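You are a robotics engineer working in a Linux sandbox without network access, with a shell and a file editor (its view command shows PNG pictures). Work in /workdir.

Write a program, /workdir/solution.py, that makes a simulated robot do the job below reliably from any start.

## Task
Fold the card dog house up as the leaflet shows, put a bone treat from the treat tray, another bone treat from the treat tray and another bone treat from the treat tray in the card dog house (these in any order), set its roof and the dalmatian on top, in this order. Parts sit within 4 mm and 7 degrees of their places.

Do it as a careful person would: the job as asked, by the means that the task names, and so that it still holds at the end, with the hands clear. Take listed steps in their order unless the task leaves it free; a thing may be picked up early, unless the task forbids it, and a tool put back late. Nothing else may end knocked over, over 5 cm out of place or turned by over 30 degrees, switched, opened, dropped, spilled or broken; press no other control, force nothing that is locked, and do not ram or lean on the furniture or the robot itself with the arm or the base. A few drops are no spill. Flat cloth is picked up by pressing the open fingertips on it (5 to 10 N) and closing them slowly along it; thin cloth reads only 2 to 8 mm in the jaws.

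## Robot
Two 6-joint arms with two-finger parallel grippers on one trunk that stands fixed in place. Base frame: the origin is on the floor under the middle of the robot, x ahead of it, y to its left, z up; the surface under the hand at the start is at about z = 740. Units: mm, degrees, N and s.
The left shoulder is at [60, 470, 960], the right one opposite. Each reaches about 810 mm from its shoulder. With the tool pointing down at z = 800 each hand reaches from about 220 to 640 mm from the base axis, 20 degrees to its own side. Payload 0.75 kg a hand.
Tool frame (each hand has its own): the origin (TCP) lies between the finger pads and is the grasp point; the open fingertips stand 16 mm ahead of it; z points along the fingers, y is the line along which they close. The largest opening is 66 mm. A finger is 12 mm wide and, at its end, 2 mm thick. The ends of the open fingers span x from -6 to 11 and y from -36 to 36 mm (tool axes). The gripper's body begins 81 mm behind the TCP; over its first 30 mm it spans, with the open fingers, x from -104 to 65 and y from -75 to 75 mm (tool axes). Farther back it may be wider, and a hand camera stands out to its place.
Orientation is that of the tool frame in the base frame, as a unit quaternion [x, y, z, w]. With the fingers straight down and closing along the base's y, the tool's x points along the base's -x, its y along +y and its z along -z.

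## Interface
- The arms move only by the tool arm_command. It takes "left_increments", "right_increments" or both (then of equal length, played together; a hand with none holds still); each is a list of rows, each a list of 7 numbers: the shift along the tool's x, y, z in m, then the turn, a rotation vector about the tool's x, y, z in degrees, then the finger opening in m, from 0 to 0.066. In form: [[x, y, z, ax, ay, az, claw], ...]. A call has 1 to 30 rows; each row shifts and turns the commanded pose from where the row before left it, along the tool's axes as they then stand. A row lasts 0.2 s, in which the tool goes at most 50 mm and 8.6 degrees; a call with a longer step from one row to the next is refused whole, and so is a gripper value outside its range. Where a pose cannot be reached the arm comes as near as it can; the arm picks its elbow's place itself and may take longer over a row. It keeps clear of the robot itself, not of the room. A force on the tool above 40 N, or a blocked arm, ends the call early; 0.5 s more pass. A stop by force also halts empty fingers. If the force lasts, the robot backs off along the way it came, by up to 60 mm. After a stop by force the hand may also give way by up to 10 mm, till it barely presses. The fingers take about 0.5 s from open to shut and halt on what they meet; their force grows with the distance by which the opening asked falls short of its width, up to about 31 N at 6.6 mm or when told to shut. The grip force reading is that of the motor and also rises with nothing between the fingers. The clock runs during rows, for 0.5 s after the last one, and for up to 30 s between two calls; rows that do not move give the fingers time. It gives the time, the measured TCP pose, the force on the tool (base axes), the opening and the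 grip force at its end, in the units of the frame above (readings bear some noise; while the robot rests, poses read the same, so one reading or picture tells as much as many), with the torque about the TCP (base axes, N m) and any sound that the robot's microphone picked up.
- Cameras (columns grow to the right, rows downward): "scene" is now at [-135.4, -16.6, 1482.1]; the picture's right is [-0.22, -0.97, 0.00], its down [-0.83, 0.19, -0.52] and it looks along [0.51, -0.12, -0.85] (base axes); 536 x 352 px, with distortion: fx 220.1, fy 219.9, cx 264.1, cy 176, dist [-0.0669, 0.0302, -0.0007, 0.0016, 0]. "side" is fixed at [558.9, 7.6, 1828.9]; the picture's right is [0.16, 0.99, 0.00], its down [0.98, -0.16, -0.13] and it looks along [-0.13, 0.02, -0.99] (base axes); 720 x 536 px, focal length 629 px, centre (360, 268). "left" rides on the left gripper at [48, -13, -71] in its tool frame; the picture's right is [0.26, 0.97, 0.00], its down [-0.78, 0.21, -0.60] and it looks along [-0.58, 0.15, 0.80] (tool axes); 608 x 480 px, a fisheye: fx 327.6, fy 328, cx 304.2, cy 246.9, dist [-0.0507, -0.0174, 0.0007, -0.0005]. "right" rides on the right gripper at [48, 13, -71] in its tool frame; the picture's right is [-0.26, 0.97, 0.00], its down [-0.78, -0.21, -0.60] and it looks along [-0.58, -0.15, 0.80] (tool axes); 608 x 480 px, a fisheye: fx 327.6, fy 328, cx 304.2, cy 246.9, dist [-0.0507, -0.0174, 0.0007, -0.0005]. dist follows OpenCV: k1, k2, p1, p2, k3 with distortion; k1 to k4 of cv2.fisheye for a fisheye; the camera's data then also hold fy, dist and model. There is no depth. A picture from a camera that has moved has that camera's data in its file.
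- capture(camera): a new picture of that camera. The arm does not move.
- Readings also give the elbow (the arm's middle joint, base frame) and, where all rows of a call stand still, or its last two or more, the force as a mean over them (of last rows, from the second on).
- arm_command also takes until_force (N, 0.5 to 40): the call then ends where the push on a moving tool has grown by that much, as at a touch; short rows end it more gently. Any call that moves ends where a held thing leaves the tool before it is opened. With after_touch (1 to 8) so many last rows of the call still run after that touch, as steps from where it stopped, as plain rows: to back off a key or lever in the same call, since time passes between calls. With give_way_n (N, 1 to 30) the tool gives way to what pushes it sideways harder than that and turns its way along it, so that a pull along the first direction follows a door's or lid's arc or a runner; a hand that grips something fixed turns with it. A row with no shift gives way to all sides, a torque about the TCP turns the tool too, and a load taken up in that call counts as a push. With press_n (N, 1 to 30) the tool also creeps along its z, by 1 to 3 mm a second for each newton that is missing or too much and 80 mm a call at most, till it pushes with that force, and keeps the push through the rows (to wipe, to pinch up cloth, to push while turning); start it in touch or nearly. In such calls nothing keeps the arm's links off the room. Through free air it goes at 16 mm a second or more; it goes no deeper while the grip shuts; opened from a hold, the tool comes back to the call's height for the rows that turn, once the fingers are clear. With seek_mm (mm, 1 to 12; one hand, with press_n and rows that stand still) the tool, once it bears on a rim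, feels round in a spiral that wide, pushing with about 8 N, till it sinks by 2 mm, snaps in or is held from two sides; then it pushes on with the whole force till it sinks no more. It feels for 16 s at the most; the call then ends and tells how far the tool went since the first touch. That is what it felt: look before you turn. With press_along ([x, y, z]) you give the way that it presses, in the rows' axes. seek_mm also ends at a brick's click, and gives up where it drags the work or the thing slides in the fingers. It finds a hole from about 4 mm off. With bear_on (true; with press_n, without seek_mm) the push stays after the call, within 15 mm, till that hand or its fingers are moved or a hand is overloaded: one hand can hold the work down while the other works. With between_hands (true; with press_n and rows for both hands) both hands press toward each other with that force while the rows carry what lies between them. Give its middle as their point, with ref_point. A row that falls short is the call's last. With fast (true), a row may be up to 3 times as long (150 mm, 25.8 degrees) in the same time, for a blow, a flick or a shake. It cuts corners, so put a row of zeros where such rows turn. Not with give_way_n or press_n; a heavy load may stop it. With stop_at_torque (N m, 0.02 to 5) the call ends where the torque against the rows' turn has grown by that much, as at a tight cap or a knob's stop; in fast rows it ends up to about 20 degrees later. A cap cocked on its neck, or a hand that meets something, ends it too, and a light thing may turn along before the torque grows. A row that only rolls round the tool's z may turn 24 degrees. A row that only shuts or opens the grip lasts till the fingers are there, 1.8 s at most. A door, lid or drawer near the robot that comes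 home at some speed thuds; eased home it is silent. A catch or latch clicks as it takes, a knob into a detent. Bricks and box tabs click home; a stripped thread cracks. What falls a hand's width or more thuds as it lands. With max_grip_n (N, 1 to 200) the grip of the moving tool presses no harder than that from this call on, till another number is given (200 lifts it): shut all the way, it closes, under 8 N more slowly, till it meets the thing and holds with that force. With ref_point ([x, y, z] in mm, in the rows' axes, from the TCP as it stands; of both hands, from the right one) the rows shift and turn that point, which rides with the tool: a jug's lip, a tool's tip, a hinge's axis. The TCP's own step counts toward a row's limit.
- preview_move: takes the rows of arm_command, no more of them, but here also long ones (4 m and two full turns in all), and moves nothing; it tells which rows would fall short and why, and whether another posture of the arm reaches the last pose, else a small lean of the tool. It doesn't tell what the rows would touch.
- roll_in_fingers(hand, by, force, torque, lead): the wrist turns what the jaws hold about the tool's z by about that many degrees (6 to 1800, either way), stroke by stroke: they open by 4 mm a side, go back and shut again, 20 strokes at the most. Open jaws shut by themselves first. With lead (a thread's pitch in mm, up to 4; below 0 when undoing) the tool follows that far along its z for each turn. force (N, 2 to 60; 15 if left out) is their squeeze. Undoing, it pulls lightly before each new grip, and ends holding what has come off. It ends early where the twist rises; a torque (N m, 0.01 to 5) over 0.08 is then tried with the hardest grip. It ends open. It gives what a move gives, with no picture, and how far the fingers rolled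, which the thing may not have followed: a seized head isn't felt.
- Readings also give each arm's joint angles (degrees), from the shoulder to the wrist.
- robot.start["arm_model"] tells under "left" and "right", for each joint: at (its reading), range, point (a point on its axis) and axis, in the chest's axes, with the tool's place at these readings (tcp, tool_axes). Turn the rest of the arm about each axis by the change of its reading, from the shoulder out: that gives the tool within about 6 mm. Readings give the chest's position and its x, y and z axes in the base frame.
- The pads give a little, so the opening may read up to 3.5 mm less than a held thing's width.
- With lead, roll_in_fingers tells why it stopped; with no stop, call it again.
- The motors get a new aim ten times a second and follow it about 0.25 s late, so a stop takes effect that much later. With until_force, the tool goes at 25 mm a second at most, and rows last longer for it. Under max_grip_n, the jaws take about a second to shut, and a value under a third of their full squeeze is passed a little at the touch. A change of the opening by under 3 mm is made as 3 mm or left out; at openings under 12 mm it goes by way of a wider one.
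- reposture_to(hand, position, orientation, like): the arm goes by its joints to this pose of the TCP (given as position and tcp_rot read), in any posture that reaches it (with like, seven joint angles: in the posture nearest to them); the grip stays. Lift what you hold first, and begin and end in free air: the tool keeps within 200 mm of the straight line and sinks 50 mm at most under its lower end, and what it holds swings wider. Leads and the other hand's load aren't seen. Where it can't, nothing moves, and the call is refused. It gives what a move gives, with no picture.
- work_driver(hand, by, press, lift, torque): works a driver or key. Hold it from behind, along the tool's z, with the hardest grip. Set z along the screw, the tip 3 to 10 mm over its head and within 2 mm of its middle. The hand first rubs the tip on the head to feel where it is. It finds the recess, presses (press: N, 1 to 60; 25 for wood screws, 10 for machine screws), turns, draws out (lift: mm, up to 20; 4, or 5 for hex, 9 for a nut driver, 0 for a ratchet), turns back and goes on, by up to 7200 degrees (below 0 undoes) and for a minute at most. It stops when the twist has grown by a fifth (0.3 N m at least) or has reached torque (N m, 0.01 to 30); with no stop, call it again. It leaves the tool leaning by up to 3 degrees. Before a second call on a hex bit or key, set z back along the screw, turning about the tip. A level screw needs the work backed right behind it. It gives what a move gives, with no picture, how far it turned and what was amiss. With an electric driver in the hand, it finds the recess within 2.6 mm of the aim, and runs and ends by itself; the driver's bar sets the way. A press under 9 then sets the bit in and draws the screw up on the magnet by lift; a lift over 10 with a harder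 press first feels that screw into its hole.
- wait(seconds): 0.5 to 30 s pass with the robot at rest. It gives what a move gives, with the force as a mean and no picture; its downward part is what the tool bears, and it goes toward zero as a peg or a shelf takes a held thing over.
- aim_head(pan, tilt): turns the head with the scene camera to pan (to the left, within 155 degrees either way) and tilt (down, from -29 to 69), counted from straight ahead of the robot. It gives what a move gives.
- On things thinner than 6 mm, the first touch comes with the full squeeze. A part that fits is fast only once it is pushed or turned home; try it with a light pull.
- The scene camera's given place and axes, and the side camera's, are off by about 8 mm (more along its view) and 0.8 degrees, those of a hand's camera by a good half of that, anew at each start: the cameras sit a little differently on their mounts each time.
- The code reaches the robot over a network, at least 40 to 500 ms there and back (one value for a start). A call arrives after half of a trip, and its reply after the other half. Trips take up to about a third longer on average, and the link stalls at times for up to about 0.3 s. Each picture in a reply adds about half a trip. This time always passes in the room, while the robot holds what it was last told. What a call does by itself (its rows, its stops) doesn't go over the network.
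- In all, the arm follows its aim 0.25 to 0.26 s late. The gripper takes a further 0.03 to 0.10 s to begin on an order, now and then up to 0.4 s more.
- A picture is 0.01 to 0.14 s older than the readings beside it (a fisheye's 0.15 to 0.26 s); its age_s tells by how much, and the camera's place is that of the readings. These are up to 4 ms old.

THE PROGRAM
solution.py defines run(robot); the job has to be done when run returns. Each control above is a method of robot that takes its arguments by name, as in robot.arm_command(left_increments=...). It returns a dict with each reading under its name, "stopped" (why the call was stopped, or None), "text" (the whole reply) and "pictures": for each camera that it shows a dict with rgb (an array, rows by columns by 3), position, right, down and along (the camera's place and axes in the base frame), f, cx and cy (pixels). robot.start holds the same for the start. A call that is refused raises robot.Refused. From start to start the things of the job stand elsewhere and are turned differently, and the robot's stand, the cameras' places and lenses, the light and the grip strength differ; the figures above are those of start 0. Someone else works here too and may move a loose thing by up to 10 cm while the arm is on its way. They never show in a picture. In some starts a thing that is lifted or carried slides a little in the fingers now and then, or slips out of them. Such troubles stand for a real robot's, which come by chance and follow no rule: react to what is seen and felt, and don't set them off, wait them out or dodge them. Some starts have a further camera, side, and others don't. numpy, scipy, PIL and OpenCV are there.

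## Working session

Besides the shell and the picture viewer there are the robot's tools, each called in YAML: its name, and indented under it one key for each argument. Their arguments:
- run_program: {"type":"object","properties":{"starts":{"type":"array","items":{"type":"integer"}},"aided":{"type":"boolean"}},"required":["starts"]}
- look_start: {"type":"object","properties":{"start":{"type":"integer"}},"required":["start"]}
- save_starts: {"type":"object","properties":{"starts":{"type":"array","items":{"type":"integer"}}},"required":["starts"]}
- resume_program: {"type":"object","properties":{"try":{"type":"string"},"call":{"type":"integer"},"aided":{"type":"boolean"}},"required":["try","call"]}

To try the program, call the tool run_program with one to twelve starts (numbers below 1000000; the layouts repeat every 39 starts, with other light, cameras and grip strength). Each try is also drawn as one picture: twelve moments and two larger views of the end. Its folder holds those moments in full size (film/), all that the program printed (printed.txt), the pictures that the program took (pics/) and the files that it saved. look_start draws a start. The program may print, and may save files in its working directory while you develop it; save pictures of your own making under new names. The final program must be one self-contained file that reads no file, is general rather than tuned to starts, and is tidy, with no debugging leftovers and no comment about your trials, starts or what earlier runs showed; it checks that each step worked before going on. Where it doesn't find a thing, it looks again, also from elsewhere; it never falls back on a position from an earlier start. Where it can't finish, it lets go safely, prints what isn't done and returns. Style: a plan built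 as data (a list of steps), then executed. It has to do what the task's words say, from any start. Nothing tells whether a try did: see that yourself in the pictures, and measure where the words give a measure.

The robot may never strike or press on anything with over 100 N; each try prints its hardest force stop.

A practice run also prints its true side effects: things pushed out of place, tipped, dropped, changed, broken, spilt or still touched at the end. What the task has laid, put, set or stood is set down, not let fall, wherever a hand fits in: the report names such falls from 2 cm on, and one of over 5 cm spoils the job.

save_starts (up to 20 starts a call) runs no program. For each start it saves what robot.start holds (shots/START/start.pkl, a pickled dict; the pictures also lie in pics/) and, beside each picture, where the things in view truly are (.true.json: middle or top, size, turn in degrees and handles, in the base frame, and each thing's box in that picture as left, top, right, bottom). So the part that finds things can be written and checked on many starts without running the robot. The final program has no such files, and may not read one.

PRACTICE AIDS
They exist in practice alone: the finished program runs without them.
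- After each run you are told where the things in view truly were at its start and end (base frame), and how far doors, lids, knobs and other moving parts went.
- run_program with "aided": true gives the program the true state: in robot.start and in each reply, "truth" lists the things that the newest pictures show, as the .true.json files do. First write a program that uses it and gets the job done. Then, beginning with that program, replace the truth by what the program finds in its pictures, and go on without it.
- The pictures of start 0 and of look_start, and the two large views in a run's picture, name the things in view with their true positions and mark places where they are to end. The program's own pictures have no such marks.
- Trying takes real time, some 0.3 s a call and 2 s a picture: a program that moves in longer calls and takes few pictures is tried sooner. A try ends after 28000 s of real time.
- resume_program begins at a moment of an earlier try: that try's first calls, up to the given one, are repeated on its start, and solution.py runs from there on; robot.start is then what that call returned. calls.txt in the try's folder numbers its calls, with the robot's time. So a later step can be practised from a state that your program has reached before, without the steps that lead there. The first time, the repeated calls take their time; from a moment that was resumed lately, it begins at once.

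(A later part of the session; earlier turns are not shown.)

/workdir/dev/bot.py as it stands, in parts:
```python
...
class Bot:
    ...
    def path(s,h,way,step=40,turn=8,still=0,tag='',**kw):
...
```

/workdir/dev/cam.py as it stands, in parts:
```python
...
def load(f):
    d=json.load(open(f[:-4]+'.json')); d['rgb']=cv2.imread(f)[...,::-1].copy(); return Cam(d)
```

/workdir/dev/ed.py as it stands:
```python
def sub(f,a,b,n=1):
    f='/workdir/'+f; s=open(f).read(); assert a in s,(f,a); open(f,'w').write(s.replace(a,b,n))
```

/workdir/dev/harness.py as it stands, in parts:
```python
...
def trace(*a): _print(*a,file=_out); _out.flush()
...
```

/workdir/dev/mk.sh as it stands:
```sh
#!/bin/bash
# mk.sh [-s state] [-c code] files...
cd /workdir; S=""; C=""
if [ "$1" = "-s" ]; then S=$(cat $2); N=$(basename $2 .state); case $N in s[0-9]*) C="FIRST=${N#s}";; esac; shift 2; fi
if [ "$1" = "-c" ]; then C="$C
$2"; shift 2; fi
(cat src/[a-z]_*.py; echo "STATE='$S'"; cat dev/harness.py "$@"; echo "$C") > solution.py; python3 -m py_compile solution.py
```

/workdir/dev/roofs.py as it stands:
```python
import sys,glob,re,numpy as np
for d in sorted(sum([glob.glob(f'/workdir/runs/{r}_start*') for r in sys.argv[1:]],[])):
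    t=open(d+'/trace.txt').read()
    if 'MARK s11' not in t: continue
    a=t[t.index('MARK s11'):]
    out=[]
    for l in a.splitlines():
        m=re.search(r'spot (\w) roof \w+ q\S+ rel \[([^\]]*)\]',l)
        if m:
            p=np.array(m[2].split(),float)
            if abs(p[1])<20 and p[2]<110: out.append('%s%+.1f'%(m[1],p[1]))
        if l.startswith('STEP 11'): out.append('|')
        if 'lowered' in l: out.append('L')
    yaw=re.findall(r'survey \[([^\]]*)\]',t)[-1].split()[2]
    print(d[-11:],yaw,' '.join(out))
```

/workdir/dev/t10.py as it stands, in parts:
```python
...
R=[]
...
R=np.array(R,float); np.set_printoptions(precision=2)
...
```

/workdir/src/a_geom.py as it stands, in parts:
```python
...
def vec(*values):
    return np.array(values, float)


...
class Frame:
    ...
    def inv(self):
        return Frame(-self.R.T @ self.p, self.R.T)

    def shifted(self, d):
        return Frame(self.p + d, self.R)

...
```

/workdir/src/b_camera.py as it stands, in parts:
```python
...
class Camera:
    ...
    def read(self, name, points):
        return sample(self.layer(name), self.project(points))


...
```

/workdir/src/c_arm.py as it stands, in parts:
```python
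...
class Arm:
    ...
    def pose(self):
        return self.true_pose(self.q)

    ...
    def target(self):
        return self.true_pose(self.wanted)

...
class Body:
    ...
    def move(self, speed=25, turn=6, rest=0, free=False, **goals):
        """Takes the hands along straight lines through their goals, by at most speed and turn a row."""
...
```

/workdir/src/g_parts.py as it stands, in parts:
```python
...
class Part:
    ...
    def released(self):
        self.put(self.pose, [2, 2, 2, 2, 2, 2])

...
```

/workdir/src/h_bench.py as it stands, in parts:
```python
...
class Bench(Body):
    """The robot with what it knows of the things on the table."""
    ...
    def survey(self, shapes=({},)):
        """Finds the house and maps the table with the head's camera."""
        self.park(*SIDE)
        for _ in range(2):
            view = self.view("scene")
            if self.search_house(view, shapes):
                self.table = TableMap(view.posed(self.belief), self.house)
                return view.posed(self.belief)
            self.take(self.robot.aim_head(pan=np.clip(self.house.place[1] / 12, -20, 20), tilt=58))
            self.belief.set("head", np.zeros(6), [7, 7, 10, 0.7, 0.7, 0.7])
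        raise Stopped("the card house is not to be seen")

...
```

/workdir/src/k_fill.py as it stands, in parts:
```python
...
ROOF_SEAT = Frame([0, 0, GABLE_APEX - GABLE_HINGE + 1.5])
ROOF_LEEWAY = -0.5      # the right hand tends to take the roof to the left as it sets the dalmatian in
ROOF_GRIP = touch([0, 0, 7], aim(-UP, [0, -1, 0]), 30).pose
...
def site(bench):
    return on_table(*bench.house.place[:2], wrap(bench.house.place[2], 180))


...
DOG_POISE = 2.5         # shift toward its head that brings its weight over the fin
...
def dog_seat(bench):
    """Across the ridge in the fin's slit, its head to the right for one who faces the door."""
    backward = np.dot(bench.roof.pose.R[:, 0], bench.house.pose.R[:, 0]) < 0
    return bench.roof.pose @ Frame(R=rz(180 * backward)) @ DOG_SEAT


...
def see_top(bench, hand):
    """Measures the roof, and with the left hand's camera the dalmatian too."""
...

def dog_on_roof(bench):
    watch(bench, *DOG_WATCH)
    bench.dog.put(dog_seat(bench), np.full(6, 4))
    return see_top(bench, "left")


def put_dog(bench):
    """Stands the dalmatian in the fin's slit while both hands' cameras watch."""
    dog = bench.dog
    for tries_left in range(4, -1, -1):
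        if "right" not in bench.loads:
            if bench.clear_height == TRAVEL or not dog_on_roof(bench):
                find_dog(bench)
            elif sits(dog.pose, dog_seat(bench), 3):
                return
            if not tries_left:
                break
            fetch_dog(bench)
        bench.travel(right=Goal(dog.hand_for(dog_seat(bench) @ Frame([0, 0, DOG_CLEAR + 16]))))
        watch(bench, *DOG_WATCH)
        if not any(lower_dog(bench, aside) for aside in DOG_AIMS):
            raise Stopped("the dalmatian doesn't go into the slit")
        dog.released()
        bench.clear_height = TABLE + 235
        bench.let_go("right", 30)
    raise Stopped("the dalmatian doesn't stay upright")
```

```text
truly, at the start (base frame, mm): card dog house middle [449.0, -22.0, 741.0], turned -26.0 degrees; bone treat middle [561.0, 237.0, 753.0], turned -157.0 degrees; card dog house inside top [451.0, -18.0, 742.0], turned -26.0 degrees; bone treat middle [540.0, 295.0, 753.0], turned -164.0 degrees; bone treat middle [581.0, 178.0, 753.0], turned -150.0 degrees; red dog house roof middle [543.0, -301.0, 792.0], turned -98.0 degrees; stamped dalmatian middle [453.0, -387.0, 804.0], turned -88.0 degrees; card dog house left back ear middle [401.0, 92.0, 741.0], turned to 0.0 degrees (shut 90.0, open 0.0); card dog house left inner wall middle [312.0, 46.0, 741.0], turned to -0.0 degrees (shut 90.0, open 0.0); card dog house left wall top middle [337.0, 34.0, 741.0], turned to -0.0 degrees (shut 90.0, open 0.0); card dog house left outer wall middle [362.0, 21.0, 741.0], turned to 0.0 degrees (shut 90.0, open 0.0); card dog house back gable middle [492.0, 66.0, 741.0], turned to -0.0 degrees (shut 90.0, open 0.0); treat tray middle [561.0, 237.0, 746.0],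 turned -157.0 degrees; card dog house left front ear middle [331.0, -53.0, 741.0], turned to -0.0 degrees (shut 90.0, open 0.0); card dog house front gable middle [406.0, -109.0, 741.0], turned to -0.0 degrees (shut 90.0, open 0.0); card dog house right front ear middle [497.0, -135.0, 741.0], turned to 0.0 degrees (shut 90.0, open 0.0)
truly, at the end (base frame, mm): card dog house middle [371.0, -26.0, 741.0], turned 178.0 degrees; bone treat middle [371.0, -23.0, 750.0], turned -91.0 degrees; card dog house inside top [371.0, -30.0, 742.0], turned 178.0 degrees; bone treat middle [339.0, -23.0, 750.0], turned 90.0 degrees; bone treat middle [403.0, -25.0, 750.0], turned 89.0 degrees; red dog house roof middle [371.0, -27.0, 825.0], turned 178.0 degrees; stamped dalmatian middle [372.0, -27.0, 897.0], turned 178.0 degrees; roof holder middle [530.0, -383.0, 754.0], turned -88.0 degrees; card dog house back gable middle [370.0, -82.0, 783.0], turned to 89.2 degrees (shut 90.0, open 0.0); card dog house right back ear middle [302.0, -56.0, 766.0], turned to 89.5 degrees (shut 90.0, open 0.0); card dog house right wall top middle [303.0, -24.0, 793.0], turned to 90.1 degrees (shut 90.0, open 0.0); treat tray middle [561.0, 237.0, 746.0], turned -157.0 degrees; card dog house right outer wall middle [300.0, -24.0, 767.0], turned to 89.5 degrees (shut 90.0, open 0.0)
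truly, parts that move: card dog house left back ear turns from 90 (shut) to 0 (open) degrees: 0 at the start, -25.1 to 149.5 on the way, 89.5 at the end; card dog house left inner wall turns from 90 (shut) to 0 (open) degrees: -0 at the start, -0.1 to 96.7 on the way, 89.4 at the end; card dog house left wall top turns from 90 (shut) to 0 (open) degrees: -0 at the start, -0 to 103.4 on the way, 90.6 at the end; card dog house left outer wall turns from 90 (shut) to 0 (open) degrees: 0 at the start, -0.3 to 90.4 on the way, 89.5 at the end; card dog house back gable turns from 90 (shut) to 0 (open) degrees: -0 at the start, -0 to 151.4 on the way, 89.2 at the end; card dog house left front ear turns from 90 (shut) to 0 (open) degrees: -0 at the start, -22.9 to 141.4 on the way, 89.5 at the end; card dog house front gable turns from 90 (shut) to 0 (open) degrees: -0 at the start, -0 to 150.6 on the way, 88.6 at the end; card dog house right front ear turns from 90 (shut) to 0 (open) degrees: 0 at the start, -22.9 to 147.8 on the way, 89.5 at the end
All steps are done.

start 100: the program ran to its end; ended at 1093 s after 582 calls; force stops 0; side effects: none; picture: runs/053_start100/film.png
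truly, at the start (base frame, mm): card dog house middle [373.0, 66.0, 741.0], turned -76.0 degrees; bone treat middle [429.0, 328.0, 753.0], turned -6.0 degrees; card dog house inside top [377.0, 67.0, 742.0], turned -76.0 degrees; bone treat middle [432.0, 390.0, 753.0], turned 1.0 degrees; bone treat middle [435.0, 452.0, 753.0], turned 8.0 degrees; red dog house roof middle [447.0, -196.0, 793.0], turned 46.0 degrees; stamped dalmatian middle [294.0, -216.0, 804.0], turned -111.0 degrees; card dog house right front ear middle [318.0, -43.0, 741.0], turned to -0.0 degrees (shut 90.0, open 0.0); card dog house front gable middle [278.0, 42.0, 741.0], turned to -0.0 degrees (shut 90.0, open 0.0); card dog house right outer wall middle [397.0, -28.0, 741.0], turned to 0.0 degrees (shut 90.0, open 0.0); card dog house right wall top middle [404.0, -55.0, 741.0], turned to -0.0 degrees (shut 90.0, open 0.0); card dog house right inner wall middle [411.0, -82.0, 741.0], turned to -0.0 degrees (shut 90.0, open 0.0); card dog house left front ear middle [272.0, 137.0, 741.0], turned to -0.0 degrees (shut 90.0, open 0.0); card dog house left outer wall middle [349.0, 160.0, 741.0], turned to 0.0 degrees (shut 90.0, open 0.0); card dog house right back ear middle [474.0, -4.0, 741.0], turned to -0.0 degrees (shut 90.0, open 0.0); treat tray middle [432.0, 390.0, 746.0], turned 1.0 degrees
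truly, at the end (base frame, mm): card dog house middle [347.0, 3.0, 741.0], turned 180.0 degrees; bone treat middle [346.0, 7.0, 750.0], turned 90.0 degrees; card dog house inside top [347.0, -1.0, 742.0], turned 180.0 degrees; bone treat middle [314.0, 5.0, 750.0], turned 89.0 degrees; bone treat middle [380.0, 6.0, 750.0], turned 89.0 degrees; red dog house roof middle [347.0, 3.0, 825.0], turned 0.0 degrees; stamped dalmatian middle [348.0, 3.0, 897.0], turned 180.0 degrees; roof holder middle [366.0, -244.0, 754.0], turned -111.0 degrees; treat tray middle [432.0, 390.0, 746.0], turned 1.0 degrees; card dog house back gable middle [347.0, -53.0, 783.0], turned to 89.2 degrees (shut 90.0, open 0.0); card dog house front gable middle [348.0, 59.0, 783.0], turned to 89.7 degrees (shut 90.0, open 0.0); card dog house right back ear middle [279.0, -28.0, 766.0], turned to 89.5 degrees (shut 90.0, open 0.0); card dog house right front ear middle [279.0, 36.0, 766.0], turned to 89.5 degrees (shut 90.0, open 0.0)
truly, parts that move: card dog house right front ear turns from 90 (shut) to 0 (open) degrees: -0 at the start, -27.5 to 149.4 on the way, 89.5 at the end; card dog house front gable turns from 90 (shut) to 0 (open) degrees: -0 at the start, -0 to 153 on the way, 89.7 at the end; card dog house right outer wall turns from 90 (shut) to 0 (open) degrees: 0 at the start, -0.1 to 90.4 on the way, 89.5 at the end; card dog house right wall top turns from 90 (shut) to 0 (open) degrees: -0 at the start, -0 to 100.3 on the way, 87.3 at the end; card dog house right inner wall turns from 90 (shut) to 0 (open) degrees: -0 at the start, -0 to 105.1 on the way, 93 at the end; card dog house left front ear turns from 90 (shut) to 0 (open) degrees: -0 at the start, -27.5 to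 143.1 on the way, 89.5 at the end; card dog house left outer wall turns from 90 (shut) to 0 (open) degrees: 0 at the start, -0.4 to 90.4 on the way, 89.5 at the end; card dog house right back ear turns from 90 (shut) to 0 (open) degrees: -0 at the start, -28.3 to 140.5 on the way, 89.5 at the end
All steps are done.

start 101: the program ran to its end; ended at 1040 s after 593 calls; force stops 0; side effects: none; picture: runs/053_start101/film.png
truly, at the start (base frame, mm): card dog house middle [446.0, 55.0, 741.0], turned -112.0 degrees; bone treat middle [409.0, 349.0, 753.0], turned 108.0 degrees; card dog house inside top [450.0, 54.0, 742.0], turned -112.0 degrees; bone treat middle [471.0, 357.0, 753.0], turned 101.0 degrees; bone treat middle [533.0, 365.0, 753.0], turned 94.0 degrees; red dog house roof middle [436.0, -319.0, 792.0], turned -84.0 degrees; stamped dalmatian middle [283.0, -298.0, 804.0], turned -110.0 degrees; card dog house left front ear middle [406.0, 171.0, 741.0], turned to -0.0 degrees (shut 90.0, open 0.0); card dog house front gable middle [356.0, 91.0, 741.0], turned to -0.0 degrees (shut 90.0, open 0.0); card dog house left wall top middle [493.0, 172.0, 741.0], turned to -0.0 degrees (shut 90.0, open 0.0); card dog house left inner wall middle [503.0, 197.0, 741.0], turned to -0.0 degrees (shut 90.0, open 0.0); card dog house left outer wall middle [482.0, 145.0, 741.0], turned to 0.0 degrees (shut 90.0, open 0.0); treat tray middle [471.0, 357.0, 746.0], turned 101.0 degrees; card dog house right front ear middle [337.0, -1.0, 741.0], turned to 0.0 degrees (shut 90.0, open 0.0); card dog house right inner wall middle [390.0, -87.0, 741.0], turned to -0.0 degrees (shut 90.0, open 0.0); card dog house right wall top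 middle [400.0, -61.0, 741.0], turned to -0.0 degrees (shut 90.0, open 0.0)
truly, at the end (base frame, mm): card dog house middle [372.0, -15.0, 741.0], turned -1.0 degrees; bone treat middle [371.0, -14.0, 750.0], turned -90.0 degrees; bone treat middle [340.0, -16.0, 750.0], turned -91.0 degrees; bone treat middle [407.0, -14.0, 750.0], turned -90.0 degrees; red dog house roof middle [372.0, -15.0, 825.0], turned -1.0 degrees; stamped dalmatian middle [372.0, -15.0, 897.0], turned -1.0 degrees; roof holder middle [356.0, -324.0, 754.0], turned -110.0 degrees; treat tray middle [471.0, 357.0, 746.0], turned 101.0 degrees; card dog house front gable middle [371.0, -72.0, 783.0], turned to 89.1 degrees (shut 90.0, open 0.0); card dog house left front ear middle [303.0, -46.0, 766.0], turned to 89.5 degrees (shut 90.0, open 0.0); card dog house back gable middle [373.0, 42.0, 783.0], turned to 88.9 degrees (shut 90.0, open 0.0); card dog house left wall top middle [304.0, -14.0, 793.0], turned to 88.8 degrees (shut 90.0, open 0.0)
truly, parts that move: card dog house left front ear turns from 90 (shut) to 0 (open) degrees: -0 at the start, -23.8 to 141.2 on the way, 89.5 at the end; card dog house front gable turns from 90 (shut) to 0 (open) degrees: -0 at the start, -0 to 150.9 on the way, 89.1 at the end; card dog house left wall top turns from 90 (shut) to 0 (open) degrees: -0 at the start, -0 to 102.6 on the way, 88.8 at the end; card dog house left inner wall turns from 90 (shut) to 0 (open) degrees: -0 at the start, -0.1 to 93.6 on the way, 91.6 at the end; card dog house left outer wall turns from 90 (shut) to 0 (open) degrees: 0 at the start, -0.2 to 90.5 on the way, 89.5 at the end; card dog house right front ear turns from 90 (shut) to 0 (open) degrees: 0 at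 the start, -23.8 to 153.7 on the way, 89.5 at the end; card dog house right inner wall turns from 90 (shut) to 0 (open) degrees: -0 at the start, -0 to 105.1 on the way, 92.3 at the end; card dog house right wall top turns from 90 (shut) to 0 (open) degrees: -0 at the start, -0 to 101.3 on the way, 87.7 at the end
All steps are done.
```

```bash
cd /workdir && for d in runs/053_*; do grep -H ">>" $d/trace.txt | grep -v "All steps"; grep -H "stopped" $d/trace.txt | grep -v "held thing left"; done; for d in runs/053_*; do echo ${d#*start} $(grep -oE "\|[0-9]+\|" $d/forces.txt | tr -d '|' | sort -n | tail -1) $(grep inside $d/trace.txt | tail -1 | awk '{print $3}') took $(grep -c took $d/trace.txt) low $(grep -c lowered $d/trace.txt) left $(grep -c "held thing left" $d/trace.txt) clicks $(grep -o click $d/trace.txt | wc -l) thud $(grep -c thud $d/trace.txt); done; python3 dev/roofs.py 053; cat dev/moved.py
```

```text
100 23 3.08 took 5 low 1 left 2 clicks 4 thud 0
101 22 3.07 took 5 low 1 left 2 clicks 4 thud 0
90 23 3.13 took 5 low 1 left 2 clicks 4 thud 0
91 22 3.09 took 5 low 2 left 2 clicks 4 thud 0
92 21 3.04 took 5 low 1 left 2 clicks 4 thud 0
93 27 3.14 took 5 low 1 left 2 clicks 4 thud 0
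94 25 3.06 took 5 low 1 left 2 clicks 4 thud 0
95 27 3.11 took 5 low 1 left 2 clicks 4 thud 0
96 20 3.06 took 5 low 1 left 2 clicks 4 thud 0
97 26 3.03 took 5 low 1 left 2 clicks 4 thud 0
98 22 3.09 took 5 low 1 left 2 clicks 4 thud 0
99 26 3.04 took 5 low 1 left 2 clicks 4 thud 0
53_start100 180.2 l+0.4 r+0.8 l+0.5 | r+0.4 l+0.6 r+0.7 l+0.9 l+0.5 L l+1.6
53_start101 360.4 l+0.2 r+0.5 l+0.2 | r+0.1 l+0.6 r+0.1 l+0.3 l+1.2 L l+1.0
053_start90 1.2 l+0.7 l+1.0 l-1.3 r-1.3 l-1.6 | r-1.6 l-1.0 r-1.8 l-1.1 l-0.9 L l-0.6
053_start91 181.4 l+0.8 r+0.9 l+0.8 | r+0.6 l+0.6 r+0.7 l+0.5 l+0.5 L r+1.5 l+2.0 r+1.9 l+2.0 l+1.2 L l+1.4
053_start92 180.2 l+0.4 r+0.3 l+0.7 | r+0.5 l+0.2 r+0.8 l+0.5 l+0.8 L l+1.1
053_start93 180.7 l-0.5 r-0.7 l-0.5 | r-0.7 l-0.8 r-0.5 l-0.5 l+0.4 L l+0.6
053_start94 182.1 l-0.3 r-0.6 l-0.6 | r-0.5 l-0.9 r-0.6 l-0.9 l+0.7 L l+1.5
053_start95 360.2 l-1.0 r-0.8 l-1.1 | r-0.9 l-0.3 r-0.6 l-0.2 l+0.2 L l+0.7
053_start96 357.9 l-0.1 r+0.1 l+0.1 | r-0.0 l+0.4 r+0.3 l+0.4 l+2.7 L l+2.6
053_start97 1.6 l-0.1 r+0.1 l-0.4 | r-0.5 l-1.2 r-1.0 l-1.0 l-0.3 L l-0.4
053_start98 180.3 l+1.2 r+1.2 l+1.3 | r+1.6 l+1.1 r+1.4 l+1.4 l+1.7 L l+1.9
053_start99 179.2 l+0.3 r+0.5 l+0.5 | r+1.1 l+1.2 r+0.8 l+1.0 l+1.9 L l+1.5
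from lib import *
L=log(sys.argv[1]); last={}
for n,l in L.items():
    for t in l['truth']:
        if t['name'] in('treat tray','red dog house roof','roof holder','stamped dalmatian'):
            c=np.r_[t['centre'],t['yaw']]
            if t['name'] in last and np.abs(c-last[t['name']][1]).max()>1.5: print(t['name'],last[t['name']],'->',n,c,l['tag'])
            if t['name'] not in last or np.abs(c-last[t['name']][1]).max()>1.5: last[t['name']]=(n,c)
            last[t['name']]=(n,last[t['name']][1])
```

```bash
cd /workdir && sed -i 's/^ROOF_LEEWAY = -0.5 /ROOF_LEEWAY = -0.3 /' src/k_fill.py && cat > dev/drop.py <<'E'

_grasp=Bench.grasp
DROP={'treat':[(0,0,0),(10,-70,20),(-20,-130,60)],'roof':[(0,0,0),(0,40,40)],'dalmatian':[]}
def _dropping(s,hand,load,*a):
    _grasp(s,hand,load,*a)
    if DROP.get(load.name):
        d=vec(*DROP[load.name].pop(0)); arm=s.arms[hand]
        s.move(**{hand: arm.target.shifted(d)})
        s.robot.arm_command(**{hand+'_increments':[[0,0,0,0,0,0,0.03]]*4+[[0,0,0,0,0,0,0.0]]*3})
        trace('DROPPED',load.name,d,s.robot.n)
Bench.grasp=_dropping
E
grep MARK runs/053_start101/trace.txt | tail -6; dev/mk.sh -s runs/053_start101/s8.state dev/drop.py
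```

```text
MARK s8 401
MARK s9 436
MARK s10 468
MARK s11 502
MARK s12 545
MARK end 593
```

resume_program:
  try: "053_start101"
  call: 401

```text
start 101: the program ran to its end; ended at 1224 s after 318 calls; force stops 0; side effects: none; picture: runs/054_start101/film.png
truly, at the start (base frame, mm): card dog house middle [446.0, 55.0, 741.0], turned -112.0 degrees; bone treat middle [409.0, 349.0, 753.0], turned 108.0 degrees; card dog house inside top [450.0, 54.0, 742.0], turned -112.0 degrees; bone treat middle [471.0, 357.0, 753.0], turned 101.0 degrees; bone treat middle [533.0, 365.0, 753.0], turned 94.0 degrees; red dog house roof middle [436.0, -319.0, 792.0], turned -84.0 degrees; stamped dalmatian middle [283.0, -298.0, 804.0], turned -110.0 degrees; card dog house left front ear middle [406.0, 171.0, 741.0], turned to -0.0 degrees (shut 90.0, open 0.0); card dog house front gable middle [356.0, 91.0, 741.0], turned to -0.0 degrees (shut 90.0, open 0.0); card dog house left wall top middle [493.0, 172.0, 741.0], turned to -0.0 degrees (shut 90.0, open 0.0); card dog house left inner wall middle [503.0, 197.0, 741.0], turned to -0.0 degrees (shut 90.0, open 0.0); card dog house left outer wall middle [482.0, 145.0, 741.0], turned to 0.0 degrees (shut 90.0, open 0.0); treat tray middle [471.0, 357.0, 746.0], turned 101.0 degrees; card dog house right front ear middle [337.0, -1.0, 741.0], turned to 0.0 degrees (shut 90.0, open 0.0); card dog house right inner wall middle [390.0, -87.0, 741.0], turned to -0.0 degrees (shut 90.0, open 0.0); card dog house right wall top middle [400.0, -61.0, 741.0], turned to -0.0 degrees (shut 90.0, open 0.0)
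truly, at the end (base frame, mm): card dog house middle [371.0, -16.0, 741.0], turned -1.0 degrees; bone treat middle [369.0, -13.0, 750.0], turned -92.0 degrees; bone treat middle [340.0, -18.0, 750.0], turned -91.0 degrees; bone treat middle [406.0, -15.0, 750.0], turned -91.0 degrees; red dog house roof middle [371.0, -13.0, 825.0], turned -1.0 degrees; stamped dalmatian middle [371.0, -14.0, 897.0], turned -1.0 degrees; roof holder middle [357.0, -324.0, 754.0], turned -110.0 degrees; treat tray middle [471.0, 357.0, 746.0], turned 101.0 degrees; card dog house front gable middle [370.0, -72.0, 783.0], turned to 89.1 degrees (shut 90.0, open 0.0); card dog house left front ear middle [302.0, -47.0, 766.0], turned to 89.5 degrees (shut 90.0, open 0.0); card dog house left wall top middle [303.0, -15.0, 793.0], turned to 88.7 degrees (shut 90.0, open 0.0); card dog house back gable middle [372.0, 41.0, 783.0], turned to 88.9 degrees (shut 90.0, open 0.0)
truly, parts that move: card dog house left front ear turns from 90 (shut) to 0 (open) degrees: -0 at the start, -23.8 to 141.2 on the way, 89.5 at the end; card dog house front gable turns from 90 (shut) to 0 (open) degrees: -0 at the start, -0 to 150.9 on the way, 89.1 at the end; card dog house left wall top turns from 90 (shut) to 0 (open) degrees: -0 at the start, -0 to 102.6 on the way, 88.7 at the end; card dog house left inner wall turns from 90 (shut) to 0 (open) degrees: -0 at the start, -0.1 to 93.6 on the way, 91.5 at the end; card dog house left outer wall turns from 90 (shut) to 0 (open) degrees: 0 at the start, -0.2 to 90.5 on the way, 89.5 at the end; card dog house right front ear turns from 90 (shut) to 0 (open) degrees: 0 at the start, -23.8 to 153.7 on the way, 89.5 at the end; card dog house right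 inner wall turns from 90 (shut) to 0 (open) degrees: -0 at the start, -0 to 105.1 on the way, 92.3 at the end; card dog house right wall top turns from 90 (shut) to 0 (open) degrees: -0 at the start, -0 to 101.3 on the way, 87.7 at the end
Trying to put the first treat in: the treat is not between the fingers
Trying to put the first treat in: the treat is not between the fingers
Trying to put the first treat in: the treat is not between the fingers
Trying to set the roof on: the roof is not between the fingers
Trying to set the roof on: the roof is not between the fingers
All steps are done.
```

```bash
cd /workdir && sed -n '/MARK s11/,$p' runs/054_start101/trace.txt | cut -c1-130 | grep -v "spot r roof True q0.8.*-3[0-9][0-9]\." | tail -32; grep -E "DROP|thud|inside" runs/054_start101/trace.txt | cut -c1-80
```

```text
>> Trying to set the roof on: the roof is not between the fingers
 #624 survey [366.6 -15.3 359.4] q0.99 room 172 edge 214 
  #628 spot r roof True q0.92 rel [  48.6 -250.1   71.3] [ -4.2  -4.6 -82.2]
  #632 spot r roof True q0.82 rel [  48.8 -249.9   71.8] [ -4.   -4.7 -82.3]
  #635 spot r roof True q0.78 rel [  48.8 -250.    71.7] [ -3.9  -4.8 -82.3]
  #639 took right 2.3
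  #648 spot r roof True q0.76 rel [  0.4  -1.1 164.3] [-0.5  0.2  0.1]
  #649 spot l roof True q0.85 rel [ -0.   -2.9 163.6] [-0.3  0.1 -0.3]
  #652 spot r roof True q0.77 rel [  0.5  -0.4 129.7] [ 0.5 -0.3 -0.2]
  #653 spot l roof True q0.85 rel [ -0.7  -0.5 129.3] [ 0.5 -0.3 -0.2]
  #660 spot l roof True q0.85 rel [  0.7   1.1 104.1] [ 0.   0.3 -0. ]
  #668 spot l roof True q0.85 rel [  0.2   0.1 104.6] [ 0.  -0.1 -0.2]
  #672 spot r roof True q0.78 rel [  1.2   0.3 104.1] [-0.1 -0.  -0.2]
  #673 spot l roof True q0.85 rel [  1.3   0.1 104.1] [-0.1 -0.  -0.2]
STEP 11 set the roof on True calls 673 clock None real 120
MARK s12 673
  #683 spot r dog True q1.00 rel [ -81.9 -282.9   63.9] [   0.1    0.  -109.2]
  #690 took right 1.5
  #697 spot r roof True q0.73 rel [  1.5  -0.1 104.3] [ 0.  -0.2 -0.2]
  #698 spot l roof True q0.90 rel [  2.7   0.6 104.4] [0.6 0.2 0. ]
  #698 spot l dog True q0.79 rel [  5.6  -0.4 200.3] [ 0.3 -0.3 -0.1]
  #701 spot r roof True q0.76 rel [  1.8  -0.2 104.4] [ 0.3  0.1 -0. ]
  #702 spot l roof True q0.90 rel [  2.3   0.2 104.5] [ 0.6  0.2 -0.1]
  #702 spot l dog True q0.79 rel [  1.2  -0.4 181.6] [ 0.5  0.6 -0.1]
  #712 spot l roof True q0.78 rel [  3.1   2.7 104.3] [ 0.6  0.2 -0.2]
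  #712 spot l dog True q0.79 rel [  3.7   2.2 156.6] [ 1.   0.3 -0.2]
  #712 lowered (0, 0) True [0.1 0.1 0.8] lag [-1.6  2.4  2.8]
  #716 spot l roof True q0.79 rel [  2.9   2.6 104.4] [ 0.6  0.2 -0.2]
  #716 spot l dog True q1.00 rel [  3.1   2.7 156.7] [ 0.5 -0.5  0.7]
STEP 12 set the dalmatian on top True calls 716 clock None real 72
>> All steps are done.
MARK end 719
  #405 inside 0.00 [0. 4. 5.] []
DROPPED treat [0. 0. 0.] 421
  #430 inside 0.00 [0. 4. 5.] []
DROPPED treat [ 10. -70.  20.] 449
  #458 inside 0.00 [0. 4. 5.] []
   #474 heard thud
DROPPED treat [ -20. -130.   60.] 474
  #483 inside 0.00 [0. 4. 5.] []
  #512 inside 0.97 [-32.   4.   5.] []
  #515 inside 0.96 [-32.   4.   5.] []
  #542 inside 2.07 [32.  4.  5.] []
  #545 inside 2.06 [32.  4.  5.] []
  #573 inside 3.06 [0. 4. 5.] []
DROPPED roof [0. 0. 0.] 592
DROPPED roof [ 0. 40. 40.] 617
```

```bash
cd /workdir && grep -h lowered runs/05[234]_*/trace.txt | sed 's/.*lag//' | tr '\n' ' '; echo; for r in 054_start101 053_start96 052_start84 053_start98; do n=$(grep lowered runs/$r/trace.txt | head -1 | sed 's/ *#\([0-9]*\).*/\1/'); echo $r; for k in 7 6 5 4 3 2; do grep "^#$((n-k)) " runs/$r/forces.txt | sed 's/ l F.* r F/ F/' | cut -c1-140; done; done; head -c 600 runs/054_start101/calls.txt | head -3; grep -E "^ *70[5-9]|^ *71[01]" runs/054_start101/calls.txt | cut -c1-200
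```

```text
 [1.3 0.9 2.9]  [-0.4  1.4  3. ]  [ 2.  -0.7  3.3]  [ 1.8 -0.2  2.5]  [-0.8  1.5  2.4]  [-0.8  0.7  2.4]  [0.  2.5 5.2]  [1.7 0.2 2.6]  [-0.9  1.8  2.4]  [1.5 0.4 2.9]  [-0.8 -0.5  2.7]  [2.  0.7 2.6]  [2.  1.2 2.4]  [ 1.3 -0.7  2.4]  [-1.2  1.8  2.3]  [1.6 0.7 2.7]  [-0.2  0.8  2.8]  [0.2 0.7 2.3]  [2.3 0.7 5.2]  [1.8 0.9 2.6]  [ 0.3 -1.   2.5]  [ 1.  -1.   3.2]  [ 1.4 -1.8  2.7]  [-1.6  0.8  2.5]  [0.5 2.3 2.6]  [-0.2  1.2  2.6]  [ 1.7 -0.2  2.6]  [ 1.8 -0.   2.8]  [-1.6  2.4  2.8] 
054_start101
#705 lower_dog/settle F[-4. -6. -1.] |7| p[369. -14. 933.] q[  57.   43.   48.   -4.   89. -127.] w1.5
#706 lower_dog/settle F[0. 2. 2.] |3| p[370. -12. 933.] q[  57.   43.   48.   -4.   88. -127.] w1.5
#707 <genexpr>/lower_dog F[-2. -2.  1.] |3| p[369. -12. 921.] q[  57.   44.   49.   -4.   86. -127.] w1.5
#708 <genexpr>/lower_dog F[ 0. -1.  2.] |3| p[369. -12. 914.] q[  57.   44.   50.   -4.   85. -127.] w1.5
#709 <genexpr>/lower_dog F[-4. -6.  0.] |7| p[371. -10. 914.] q[  57.   44.   49.   -4.   86. -127.] w1.5
#710 <genexpr>/lower_dog F[-2. -0.  7.] |7| p[370. -10. 909.] q[  57.   44.   50.   -4.   84. -127.] w1.5
053_start96
#597 lower_dog/settle F[6. 8. 0.] |10| p[348.   4. 935.] q[  58.   42.   50.    2.   86. -124.] w1.4
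#598 lower_dog/settle F[-4. -8. -2.] |9| p[349.   5. 938.] q[  58.   42.   48.    2.   86. -125.] w1.4
#599 <genexpr>/lower_dog F[1. 2. 2.] |3| p[350.   6. 924.] q[  58.   43.   50.    2.   84. -125.] w1.4
#600 <genexpr>/lower_dog F[-1. -1.  1.] |1| p[351.   6. 916.] q[  58.   43.   51.    2.   83. -125.] w1.4
#601 <genexpr>/lower_dog F[-4. -8. -1.] |9| p[351.   6. 914.] q[  58.   43.   51.    2.   83. -125.] w1.4
#602 <genexpr>/lower_dog F[ 1.  4. 11.] |12| p[353.   7. 912.] q[  58.   43.   52.    2.   81. -125.] w1.4
052_start84
#603 lower_dog/settle F[-4. -8. -1.] |9| p[362.  -4. 932.] q[  57.   45.   45.    1.   89. -123.] w1.4
#604 lower_dog/settle F[-4. -5. -2.] |7| p[362.  -3. 933.] q[  57.   45.   45.    1.   90. -123.] w1.4
#605 <genexpr>/lower_dog F[0. 1. 1.] |2| p[364.  -3. 922.] q[  57.   45.   47.    1.   87. -123.] w1.4
#606 <genexpr>/lower_dog F[-0. -1.  2.] |2| p[363.  -3. 914.] q[  57.   45.   48.    1.   86. -123.] w1.4
#607 <genexpr>/lower_dog F[-6. -8. -2.] |10| p[364.  -2. 914.] q[  57.   45.   48.    1.   86. -123.] w1.4
#608 <genexpr>/lower_dog F[ 1.  3. 11.] |12| p[364.  -2. 910.] q[  56.   45.   48.    1.   85. -123.] w1.4
053_start98
#569 lower_dog/settle F[0. 0. 1.] |2| p[357.  -5. 935.] q[  58.   43.   48.   -2.   88. -126.] w1.5
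#570 lower_dog/settle F[1. 1. 1.] |1| p[356.  -4. 932.] q[  58.   43.   49.   -1.   87. -126.] w1.5
#571 <genexpr>/lower_dog F[2. 2. 2.] |3| p[357.  -4. 920.] q[  58.   43.   50.   -1.   86. -126.] w1.5
#572 <genexpr>/lower_dog F[0. 2. 2.] |3| p[356.  -5. 911.] q[  58.   43.   52.   -1.   84. -126.] w1.5
#573 <genexpr>/lower_dog F[ 5.  7. -0.] |9| p[354.  -5. 912.] q[  58.   43.   52.   -1.   84. -125.] w1.5
#574 <genexpr>/lower_dog F[2. 3. 8.] |9| p[355.  -5. 908.] q[  58.   43.   53.   -1.   83. -126.] w1.5
1 1.1 s arm_command
2 2.2 s wait
3 2.3 s capture
705 1199.7 s arm_command
706 1200.7 s arm_command
707 1202.7 s arm_command
708 1204.6 s arm_command
709 1206.0 s arm_command
710 1207.6 s arm_command
711 1208.7 s wait
```

```bash
cd /workdir && cat > dev/e.py <<'E'
from ed import sub
sub('src/k_fill.py','''def dog_on_roof(bench):''','''def centre_roof(bench):
    """Slides the roof back along its ridge, by the dalmatian in its slit, if setting that in has pushed it aside."""
    for _ in range(3):
        off = site(bench).inv()(bench.roof.pose.p)[1]
        if not 2 < abs(off) < 6:
            return
        bench.move(rest=2, right=bench.arms["right"].target.shifted(-0.6 * off * site(bench).R[:, 1]))
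        see_top(bench, "left")


def dog_on_roof(bench):''')
sub('src/k_fill.py','''        dog.released()
''','''        centre_roof(bench)
        dog.released()
''')
E
python3 -c "import sys; sys.path.insert(0,'dev'); exec(open('dev/e.py').read())" && dev/mk.sh -s runs/054_start101/s12.state; grep -H "MARK s12" runs/052_start8[49]/trace.txt runs/053_start96/trace.txt
```

```text
runs/052_start84/trace.txt:MARK s12 569
runs/052_start89/trace.txt:MARK s12 522
runs/053_start96/trace.txt:MARK s12 563
```

resume_program:
  try: "054_start101"
  call: 673

```text
start 101: the program ran to its end; ended at 1229 s after 51 calls; force stops 0; side effects: none; picture: runs/055_start101/film.png
truly, at the start (base frame, mm): card dog house middle [446.0, 55.0, 741.0], turned -112.0 degrees; bone treat middle [409.0, 349.0, 753.0], turned 108.0 degrees; card dog house inside top [450.0, 54.0, 742.0], turned -112.0 degrees; bone treat middle [471.0, 357.0, 753.0], turned 101.0 degrees; bone treat middle [533.0, 365.0, 753.0], turned 94.0 degrees; red dog house roof middle [436.0, -319.0, 792.0], turned -84.0 degrees; stamped dalmatian middle [283.0, -298.0, 804.0], turned -110.0 degrees; card dog house left front ear middle [406.0, 171.0, 741.0], turned to -0.0 degrees (shut 90.0, open 0.0); card dog house front gable middle [356.0, 91.0, 741.0], turned to -0.0 degrees (shut 90.0, open 0.0); card dog house left wall top middle [493.0, 172.0, 741.0], turned to -0.0 degrees (shut 90.0, open 0.0); card dog house left inner wall middle [503.0, 197.0, 741.0], turned to -0.0 degrees (shut 90.0, open 0.0); card dog house left outer wall middle [482.0, 145.0, 741.0], turned to 0.0 degrees (shut 90.0, open 0.0); treat tray middle [471.0, 357.0, 746.0], turned 101.0 degrees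; card dog house right front ear middle [337.0, -1.0, 741.0], turned to 0.0 degrees (shut 90.0, open 0.0); card dog house right inner wall middle [390.0, -87.0, 741.0], turned to -0.0 degrees (shut 90.0, open 0.0); card dog house right wall top middle [400.0, -61.0, 741.0], turned to -0.0 degrees (shut 90.0, open 0.0)
truly, at the end (base frame, mm): card dog house middle [372.0, -15.0, 741.0], turned -1.0 degrees; card dog house inside top [372.0, -11.0, 742.0], turned -1.0 degrees; bone treat middle [340.0, -17.0, 750.0], turned -91.0 degrees; bone treat middle [405.0, -15.0, 750.0], turned -91.0 degrees; red dog house roof middle [372.0, -15.0, 825.0], turned -1.0 degrees; stamped dalmatian middle [370.0, -16.0, 897.0], turned -1.0 degrees; roof holder middle [357.0, -324.0, 754.0], turned -110.0 degrees; treat tray middle [471.0, 357.0, 746.0], turned 101.0 degrees; card dog house front gable middle [371.0, -71.0, 783.0], turned to 89.1 degrees (shut 90.0, open 0.0); card dog house left front ear middle [303.0, -46.0, 766.0], turned to 89.5 degrees (shut 90.0, open 0.0); card dog house back gable middle [373.0, 42.0, 783.0], turned to 88.9 degrees (shut 90.0, open 0.0); card dog house left wall top middle [303.0, -14.0, 793.0], turned to 88.7 degrees (shut 90.0, open 0.0)
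truly, parts that move: card dog house left front ear turns from 90 (shut) to 0 (open) degrees: -0 at the start, -0 to 89.5 on the way, 89.5 at the end; card dog house front gable turns from 90 (shut) to 0 (open) degrees: -0 at the start, -0 to 89.1 on the way, 89.1 at the end; card dog house left wall top turns from 90 (shut) to 0 (open) degrees: -0 at the start, -0 to 88.8 on the way, 88.7 at the end; card dog house left inner wall turns from 90 (shut) to 0 (open) degrees: -0 at the start, -0 to 91.6 on the way, 91.6 at the end; card dog house left outer wall turns from 90 (shut) to 0 (open) degrees: 0 at the start, 0 to 89.5 on the way, 89.5 at the end; card dog house right front ear turns from 90 (shut) to 0 (open) degrees: 0 at the start, 0 to 0 on the way, 0 at the end; card dog house right inner wall turns from 90 (shut) to 0 (open) degrees: -0 at the start, -0 to 92.4 on the way, 92.3 at the end; card dog house right wall top turns from 90 (shut) to 0 (open) degrees: -0 at the start, -0 to 87.7 on the way, 87.7 at the end
All steps are done.
```

```bash
cd /workdir && tail -14 runs/055_start101/trace.txt | cut -c1-120; tail -22 runs/055_start101/forces.txt | sed 's/ l F.* r F/ F/' | cut -c1-120 | head -16
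```

```text
  #702 spot l roof True q0.90 rel [  1.7   0.2 104.4] [ 0.6  0.1 -0.1]
  #702 spot l dog True q0.79 rel [  3.1  -1.6 181.7] [-0.   0.2 -0.1]
  #711 spot l roof True q0.79 rel [  4.1   2.1 104.4] [ 0.5  0.  -0.1]
  #711 spot l dog True q0.79 rel [  4.4   2.1 156.7] [ 1.3 -0.1 -0.1]
  #711 lowered (0, 0) True [0.  0.5 0.8] lag [-0.6  2.3  2.8]
  #714 spot l roof True q0.79 rel [  4.    2.3 104.6] [ 0.6  0.2 -0. ]
  #714 spot l dog True q0.79 rel [  4.4   1.2 156.9] [ 1.3 -0.1  0.1]
  #717 spot l roof True q0.79 rel [  3.8   1.7 104.6] [ 0.6  0.2 -0. ]
  #717 spot l dog True q0.79 rel [  4.1  -0.  156.7] [ 1.3 -0.1  0.1]
  #721 spot l roof True q0.79 rel [  3.7   1.3 104.6] [ 0.6  0.2 -0.1]
  #721 spot l dog True q1.00 rel [  2.2   1.  157.1] [ 1.3 -2.2 -0.2]
STEP 12 set the dalmatian on top True calls 721 clock None real 92
>> All steps are done.
MARK end 724
#695 <genexpr>/lower_dog F[-2. -3. -0.] |4| p[371. -12. 952.] q[  57.   45.   42.   -4.   94. -127.] w1.5
#696 picture/wait F[ 0. -0.  2.] |2| p[371. -12. 952.] q[  57.   45.   42.   -4.   93. -127.] w1.5
#699 <genexpr>/lower_dog F[ 6. 10.  1.] |12| p[370. -14. 934.] q[  57.   44.   46.   -4.   90. -127.] w1.5
#700 picture/wait F[5. 9. 1.] |11| p[370. -14. 934.] q[  57.   44.   46.   -4.   90. -127.] w1.5
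#703 lower_dog/settle F[6. 9. 0.] |11| p[369. -14. 932.] q[  57.   43.   49.   -4.   88. -127.] w1.5
#704 lower_dog/settle F[-4. -7. -1.] |8| p[369. -13. 935.] q[  57.   43.   48.   -4.   88. -127.] w1.5
#705 lower_dog/settle F[-4. -7. -1.] |8| p[369. -13. 933.] q[  57.   44.   47.   -4.   89. -127.] w1.5
#706 <genexpr>/lower_dog F[1. 1. 2.] |2| p[369. -12. 919.] q[  57.   44.   50.   -4.   86. -127.] w1.5
#707 <genexpr>/lower_dog F[0. 1. 2.] |3| p[369. -13. 913.] q[  57.   44.   51.   -4.   85. -127.] w1.5
#708 <genexpr>/lower_dog F[-5. -7. -1.] |9| p[370. -12. 912.] q[  57.   44.   50.   -3.   85. -128.] w1.5
#709 <genexpr>/lower_dog F[ 0.  3. 12.] |12| p[371. -10. 909.] q[  57.   44.   51.   -3.   84. -128.] w1.5
#710 picture/wait F[ 1.  2. 13.] |13| p[371. -10. 909.] q[  57.   44.   51.   -3.   84. -128.] w1.5
#712 put_dog/centre_roof F[4. 8. 3.] |9| p[370. -11. 909.] q[  57.   44.   51.   -3.   84. -128.] w1.5
#713 picture/wait F[5. 8. 2.] |9| p[370. -11. 909.] q[  57.   44.   51.   -3.   84. -128.] w1.5
#715 put_dog/centre_roof F[5. 7. 3.] |9| p[370. -12. 909.] q[  57.   43.   52.   -3.   83. -128.] w1.5
#716 picture/wait F[5. 8. 1.] |9| p[370. -12. 909.] q[  57.   43.   52.   -3.   83. -128.] w1.5
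```

```bash
cd /workdir && cat > dev/e.py <<'E'
from ed import sub
sub('src/k_fill.py','''        bench.move(rest=2, right=bench.arms["right"].target.shifted(-0.6 * off * site(bench).R[:, 1]))
''','''        shift = DOG_POISE / 3 * dog_seat(bench).R[:, 0] - 0.6 * off * site(bench).R[:, 1]
        bench.move(rest=2, right=bench.arms["right"].target.shifted(shift))
''')
sub('src/k_fill.py','''    for _ in range(3):
        off = site(bench).inv()(bench.roof.pose.p)[1]''','''    for _ in range(2):
        off = site(bench).inv()(bench.roof.pose.p)[1]''')
E
python3 -c "import sys; sys.path.insert(0,'dev'); exec(open('dev/e.py').read())" && dev/mk.sh -s runs/054_start101/s12.state
```

```text
(no output)
```

resume_program:
  try: "054_start101"
  call: 673

```text
start 101: the program ran to its end; ended at 1228 s after 51 calls; force stops 0; side effects: none; picture: runs/056_start101/film.png
truly, at the start (base frame, mm): card dog house middle [446.0, 55.0, 741.0], turned -112.0 degrees; bone treat middle [409.0, 349.0, 753.0], turned 108.0 degrees; card dog house inside top [450.0, 54.0, 742.0], turned -112.0 degrees; bone treat middle [471.0, 357.0, 753.0], turned 101.0 degrees; bone treat middle [533.0, 365.0, 753.0], turned 94.0 degrees; red dog house roof middle [436.0, -319.0, 792.0], turned -84.0 degrees; stamped dalmatian middle [283.0, -298.0, 804.0], turned -110.0 degrees; card dog house left front ear middle [406.0, 171.0, 741.0], turned to -0.0 degrees (shut 90.0, open 0.0); card dog house front gable middle [356.0, 91.0, 741.0], turned to -0.0 degrees (shut 90.0, open 0.0); card dog house left wall top middle [493.0, 172.0, 741.0], turned to -0.0 degrees (shut 90.0, open 0.0); card dog house left inner wall middle [503.0, 197.0, 741.0], turned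 to -0.0 degrees (shut 90.0, open 0.0); card dog house left outer wall middle [482.0, 145.0, 741.0], turned to 0.0 degrees (shut 90.0, open 0.0); treat tray middle [471.0, 357.0, 746.0], turned 101.0 degrees; card dog house right front ear middle [337.0, -1.0, 741.0], turned to 0.0 degrees (shut 90.0, open 0.0); card dog house right inner wall middle [390.0, -87.0, 741.0], turned to -0.0 degrees (shut 90.0, open 0.0); card dog house right wall top middle [400.0, -61.0, 741.0], turned to -0.0 degrees (shut 90.0, open 0.0)
truly, at the end (base frame, mm): card dog house middle [373.0, -15.0, 741.0], turned -1.0 degrees; red dog house roof middle [373.0, -15.0, 825.0], turned -1.0 degrees; stamped dalmatian middle [373.0, -15.0, 897.0], turned -1.0 degrees; roof holder middle [357.0, -324.0, 754.0], turned -110.0 degrees; treat tray middle [471.0, 357.0, 746.0], turned 101.0 degrees; card dog house front gable middle [372.0, -71.0, 783.0], turned to 89.1 degrees (shut 90.0, open 0.0); card dog house left front ear middle [304.0, -45.0, 766.0], turned to 89.5 degrees (shut 90.0, open 0.0); card dog house back gable middle [373.0, 42.0, 783.0], turned to 88.9 degrees (shut 90.0, open 0.0)
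truly, parts that move: card dog house left front ear turns from 90 (shut) to 0 (open) degrees: -0 at the start, -0 to 89.5 on the way, 89.5 at the end; card dog house front gable turns from 90 (shut) to 0 (open) degrees: -0 at the start, -0 to 89.1 on the way, 89.1 at the end; card dog house left wall top turns from 90 (shut) to 0 (open) degrees: -0 at the start, -0 to -0 on the way, -0 at the end; card dog house left inner wall turns from 90 (shut) to 0 (open) degrees: -0 at the start, -0 to -0 on the way, -0 at the end; card dog house left outer wall turns from 90 (shut) to 0 (open) degrees: 0 at the start, 0 to 89.5 on the way, 89.5 at the end; card dog house right front ear turns from 90 (shut) to 0 (open) degrees: 0 at the start, 0 to 0 on the way, 0 at the end; card dog house right inner wall turns from 90 (shut) to 0 (open) degrees: -0 at the start, -0 to -0 on the way, -0 at the end; card dog house right wall top turns from 90 (shut) to 0 (open) degrees: -0 at the start, -0 to -0 on the way, -0 at the end
All steps are done.
```

```bash
cd /workdir && tail -12 runs/056_start101/trace.txt | cut -c1-120; dev/mk.sh -s runs/052_start84/s12.state
```

```text
  #711 spot l roof True q0.79 rel [  3.9   2.1 104.6] [ 0.5  0.1 -0.3]
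  #711 spot l dog True q0.79 rel [  4.5   1.8 156.9] [ 0.7  0.2 -0.2]
  #711 lowered (0, 0) True [0.1 0.  0.8] lag [-0.4  2.1  2.9]
  #714 spot l roof True q0.79 rel [  4.5   2.2 104.8] [ 0.5  0.2 -0.2]
  #714 spot l dog True q0.79 rel [  5.1   1.1 156.8] [ 1.2  0.3 -0. ]
  #717 spot l roof True q0.79 rel [  4.4   1.5 104.8] [ 0.6  0.2 -0.1]
  #717 spot l dog True q0.79 rel [  4.8  -0.4 156.9] [ 1.3  0.3 -0. ]
  #721 spot l roof True q0.80 rel [  4.6   1.4 104.6] [ 0.7  0.2 -0.1]
  #721 spot l dog True q1.00 rel [  4.7   1.1 156.7] [ 0.3 -0.2  0.3]
STEP 12 set the dalmatian on top True calls 721 clock None real 95
>> All steps are done.
MARK end 724
```

resume_program:
  try: "052_start84"
  call: 569

```text
start 84: the program ran to its end; ended at 1216 s after 132 calls; force stops 0; side effects: none; picture: runs/057_start84/film.png
truly, at the start (base frame, mm): card dog house middle [345.0, 31.0, 741.0], turned 165.0 degrees; bone treat middle [438.0, 262.0, 753.0], turned -100.0 degrees; card dog house inside top [344.0, 27.0, 742.0], turned 165.0 degrees; bone treat middle [322.0, 306.0, 753.0], turned -114.0 degrees; bone treat middle [380.0, 284.0, 753.0], turned -107.0 degrees; red dog house roof middle [438.0, -321.0, 792.0], turned -23.0 degrees; stamped dalmatian middle [289.0, -365.0, 804.0], turned -99.0 degrees; card dog house left back ear middle [413.0, -71.0, 741.0], turned to 0.0 degrees (shut 90.0, open 0.0); card dog house back gable middle [319.0, -63.0, 741.0], turned to -0.0 degrees (shut 90.0, open 0.0); card dog house left outer wall middle [439.0, 5.0, 741.0], turned to 0.0 degrees (shut 90.0, open 0.0); card dog house left wall top middle [466.0, -2.0, 741.0], turned to -0.0 degrees (shut 90.0, open 0.0); card dog house front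 gable middle [371.0, 125.0, 741.0], turned to -0.0 degrees (shut 90.0, open 0.0); card dog house right front ear middle [277.0, 134.0, 741.0], turned to 0.0 degrees (shut 90.0, open 0.0); card dog house left inner wall middle [493.0, -10.0, 741.0], turned to -0.0 degrees (shut 90.0, open 0.0); card dog house right back ear middle [234.0, -22.0, 741.0], turned to 0.0 degrees (shut 90.0, open 0.0); card dog house right outer wall middle [252.0, 57.0, 741.0], turned to -0.0 degrees (shut 90.0, open 0.0)
truly, at the end (base frame, mm): card dog house middle [366.0, -2.0, 741.0], turned -1.0 degrees; bone treat middle [366.0, 0.0, 750.0], turned 88.0 degrees; card dog house inside top [366.0, 2.0, 742.0], turned -1.0 degrees; bone treat middle [332.0, 2.0, 750.0], turned 89.0 degrees; bone treat middle [399.0, -1.0, 750.0], turned 90.0 degrees; red dog house roof middle [366.0, -3.0, 825.0], turned -1.0 degrees; stamped dalmatian middle [366.0, -3.0, 897.0], turned -1.0 degrees; roof holder middle [366.0, -377.0, 754.0], turned -99.0 degrees; treat tray middle [380.0, 284.0, 746.0], turned -107.0 degrees; card dog house front gable middle [365.0, -58.0, 783.0], turned to 89.5 degrees (shut 90.0, open 0.0); card dog house back gable middle [368.0, 55.0, 783.0], turned to 89.1 degrees (shut 90.0, open 0.0); card dog house left back ear middle [299.0, 32.0, 766.0], turned to 89.5 degrees (shut 90.0, open 0.0); card dog house left front ear middle [297.0, -32.0, 766.0], turned to 89.5 degrees (shut 90.0, open 0.0)
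truly, parts that move: card dog house left back ear turns from 90 (shut) to 0 (open) degrees: 0 at the start, -26.8 to 149 on the way, 89.5 at the end; card dog house back gable turns from 90 (shut) to 0 (open) degrees: -0 at the start, -0 to 151.9 on the way, 89.1 at the end; card dog house left outer wall turns from 90 (shut) to 0 (open) degrees: 0 at the start, -0.6 to 90.4 on the way, 89.5 at the end; card dog house left wall top turns from 90 (shut) to 0 (open) degrees: -0 at the start, -0 to 100.4 on the way, 88.2 at the end; card dog house front gable turns from 90 (shut) to 0 (open) degrees: -0 at the start, -0 to 153 on the way, 89.5 at the end; card dog house right front ear turns from 90 (shut) to 0 (open) degrees: 0 at the start, -27.5 to 147.7 on the way, 89.5 at the end; card dog house left inner wall turns from 90 (shut) to 0 (open) degrees: -0 at the start, -0.1 to 105 on the way, 92 at the end; card dog house right back ear turns from 90 (shut) to 0 (open) degrees: 0 at the start, -26.8 to 143.3 on the way, 89.5 at the end
All steps are done.
```

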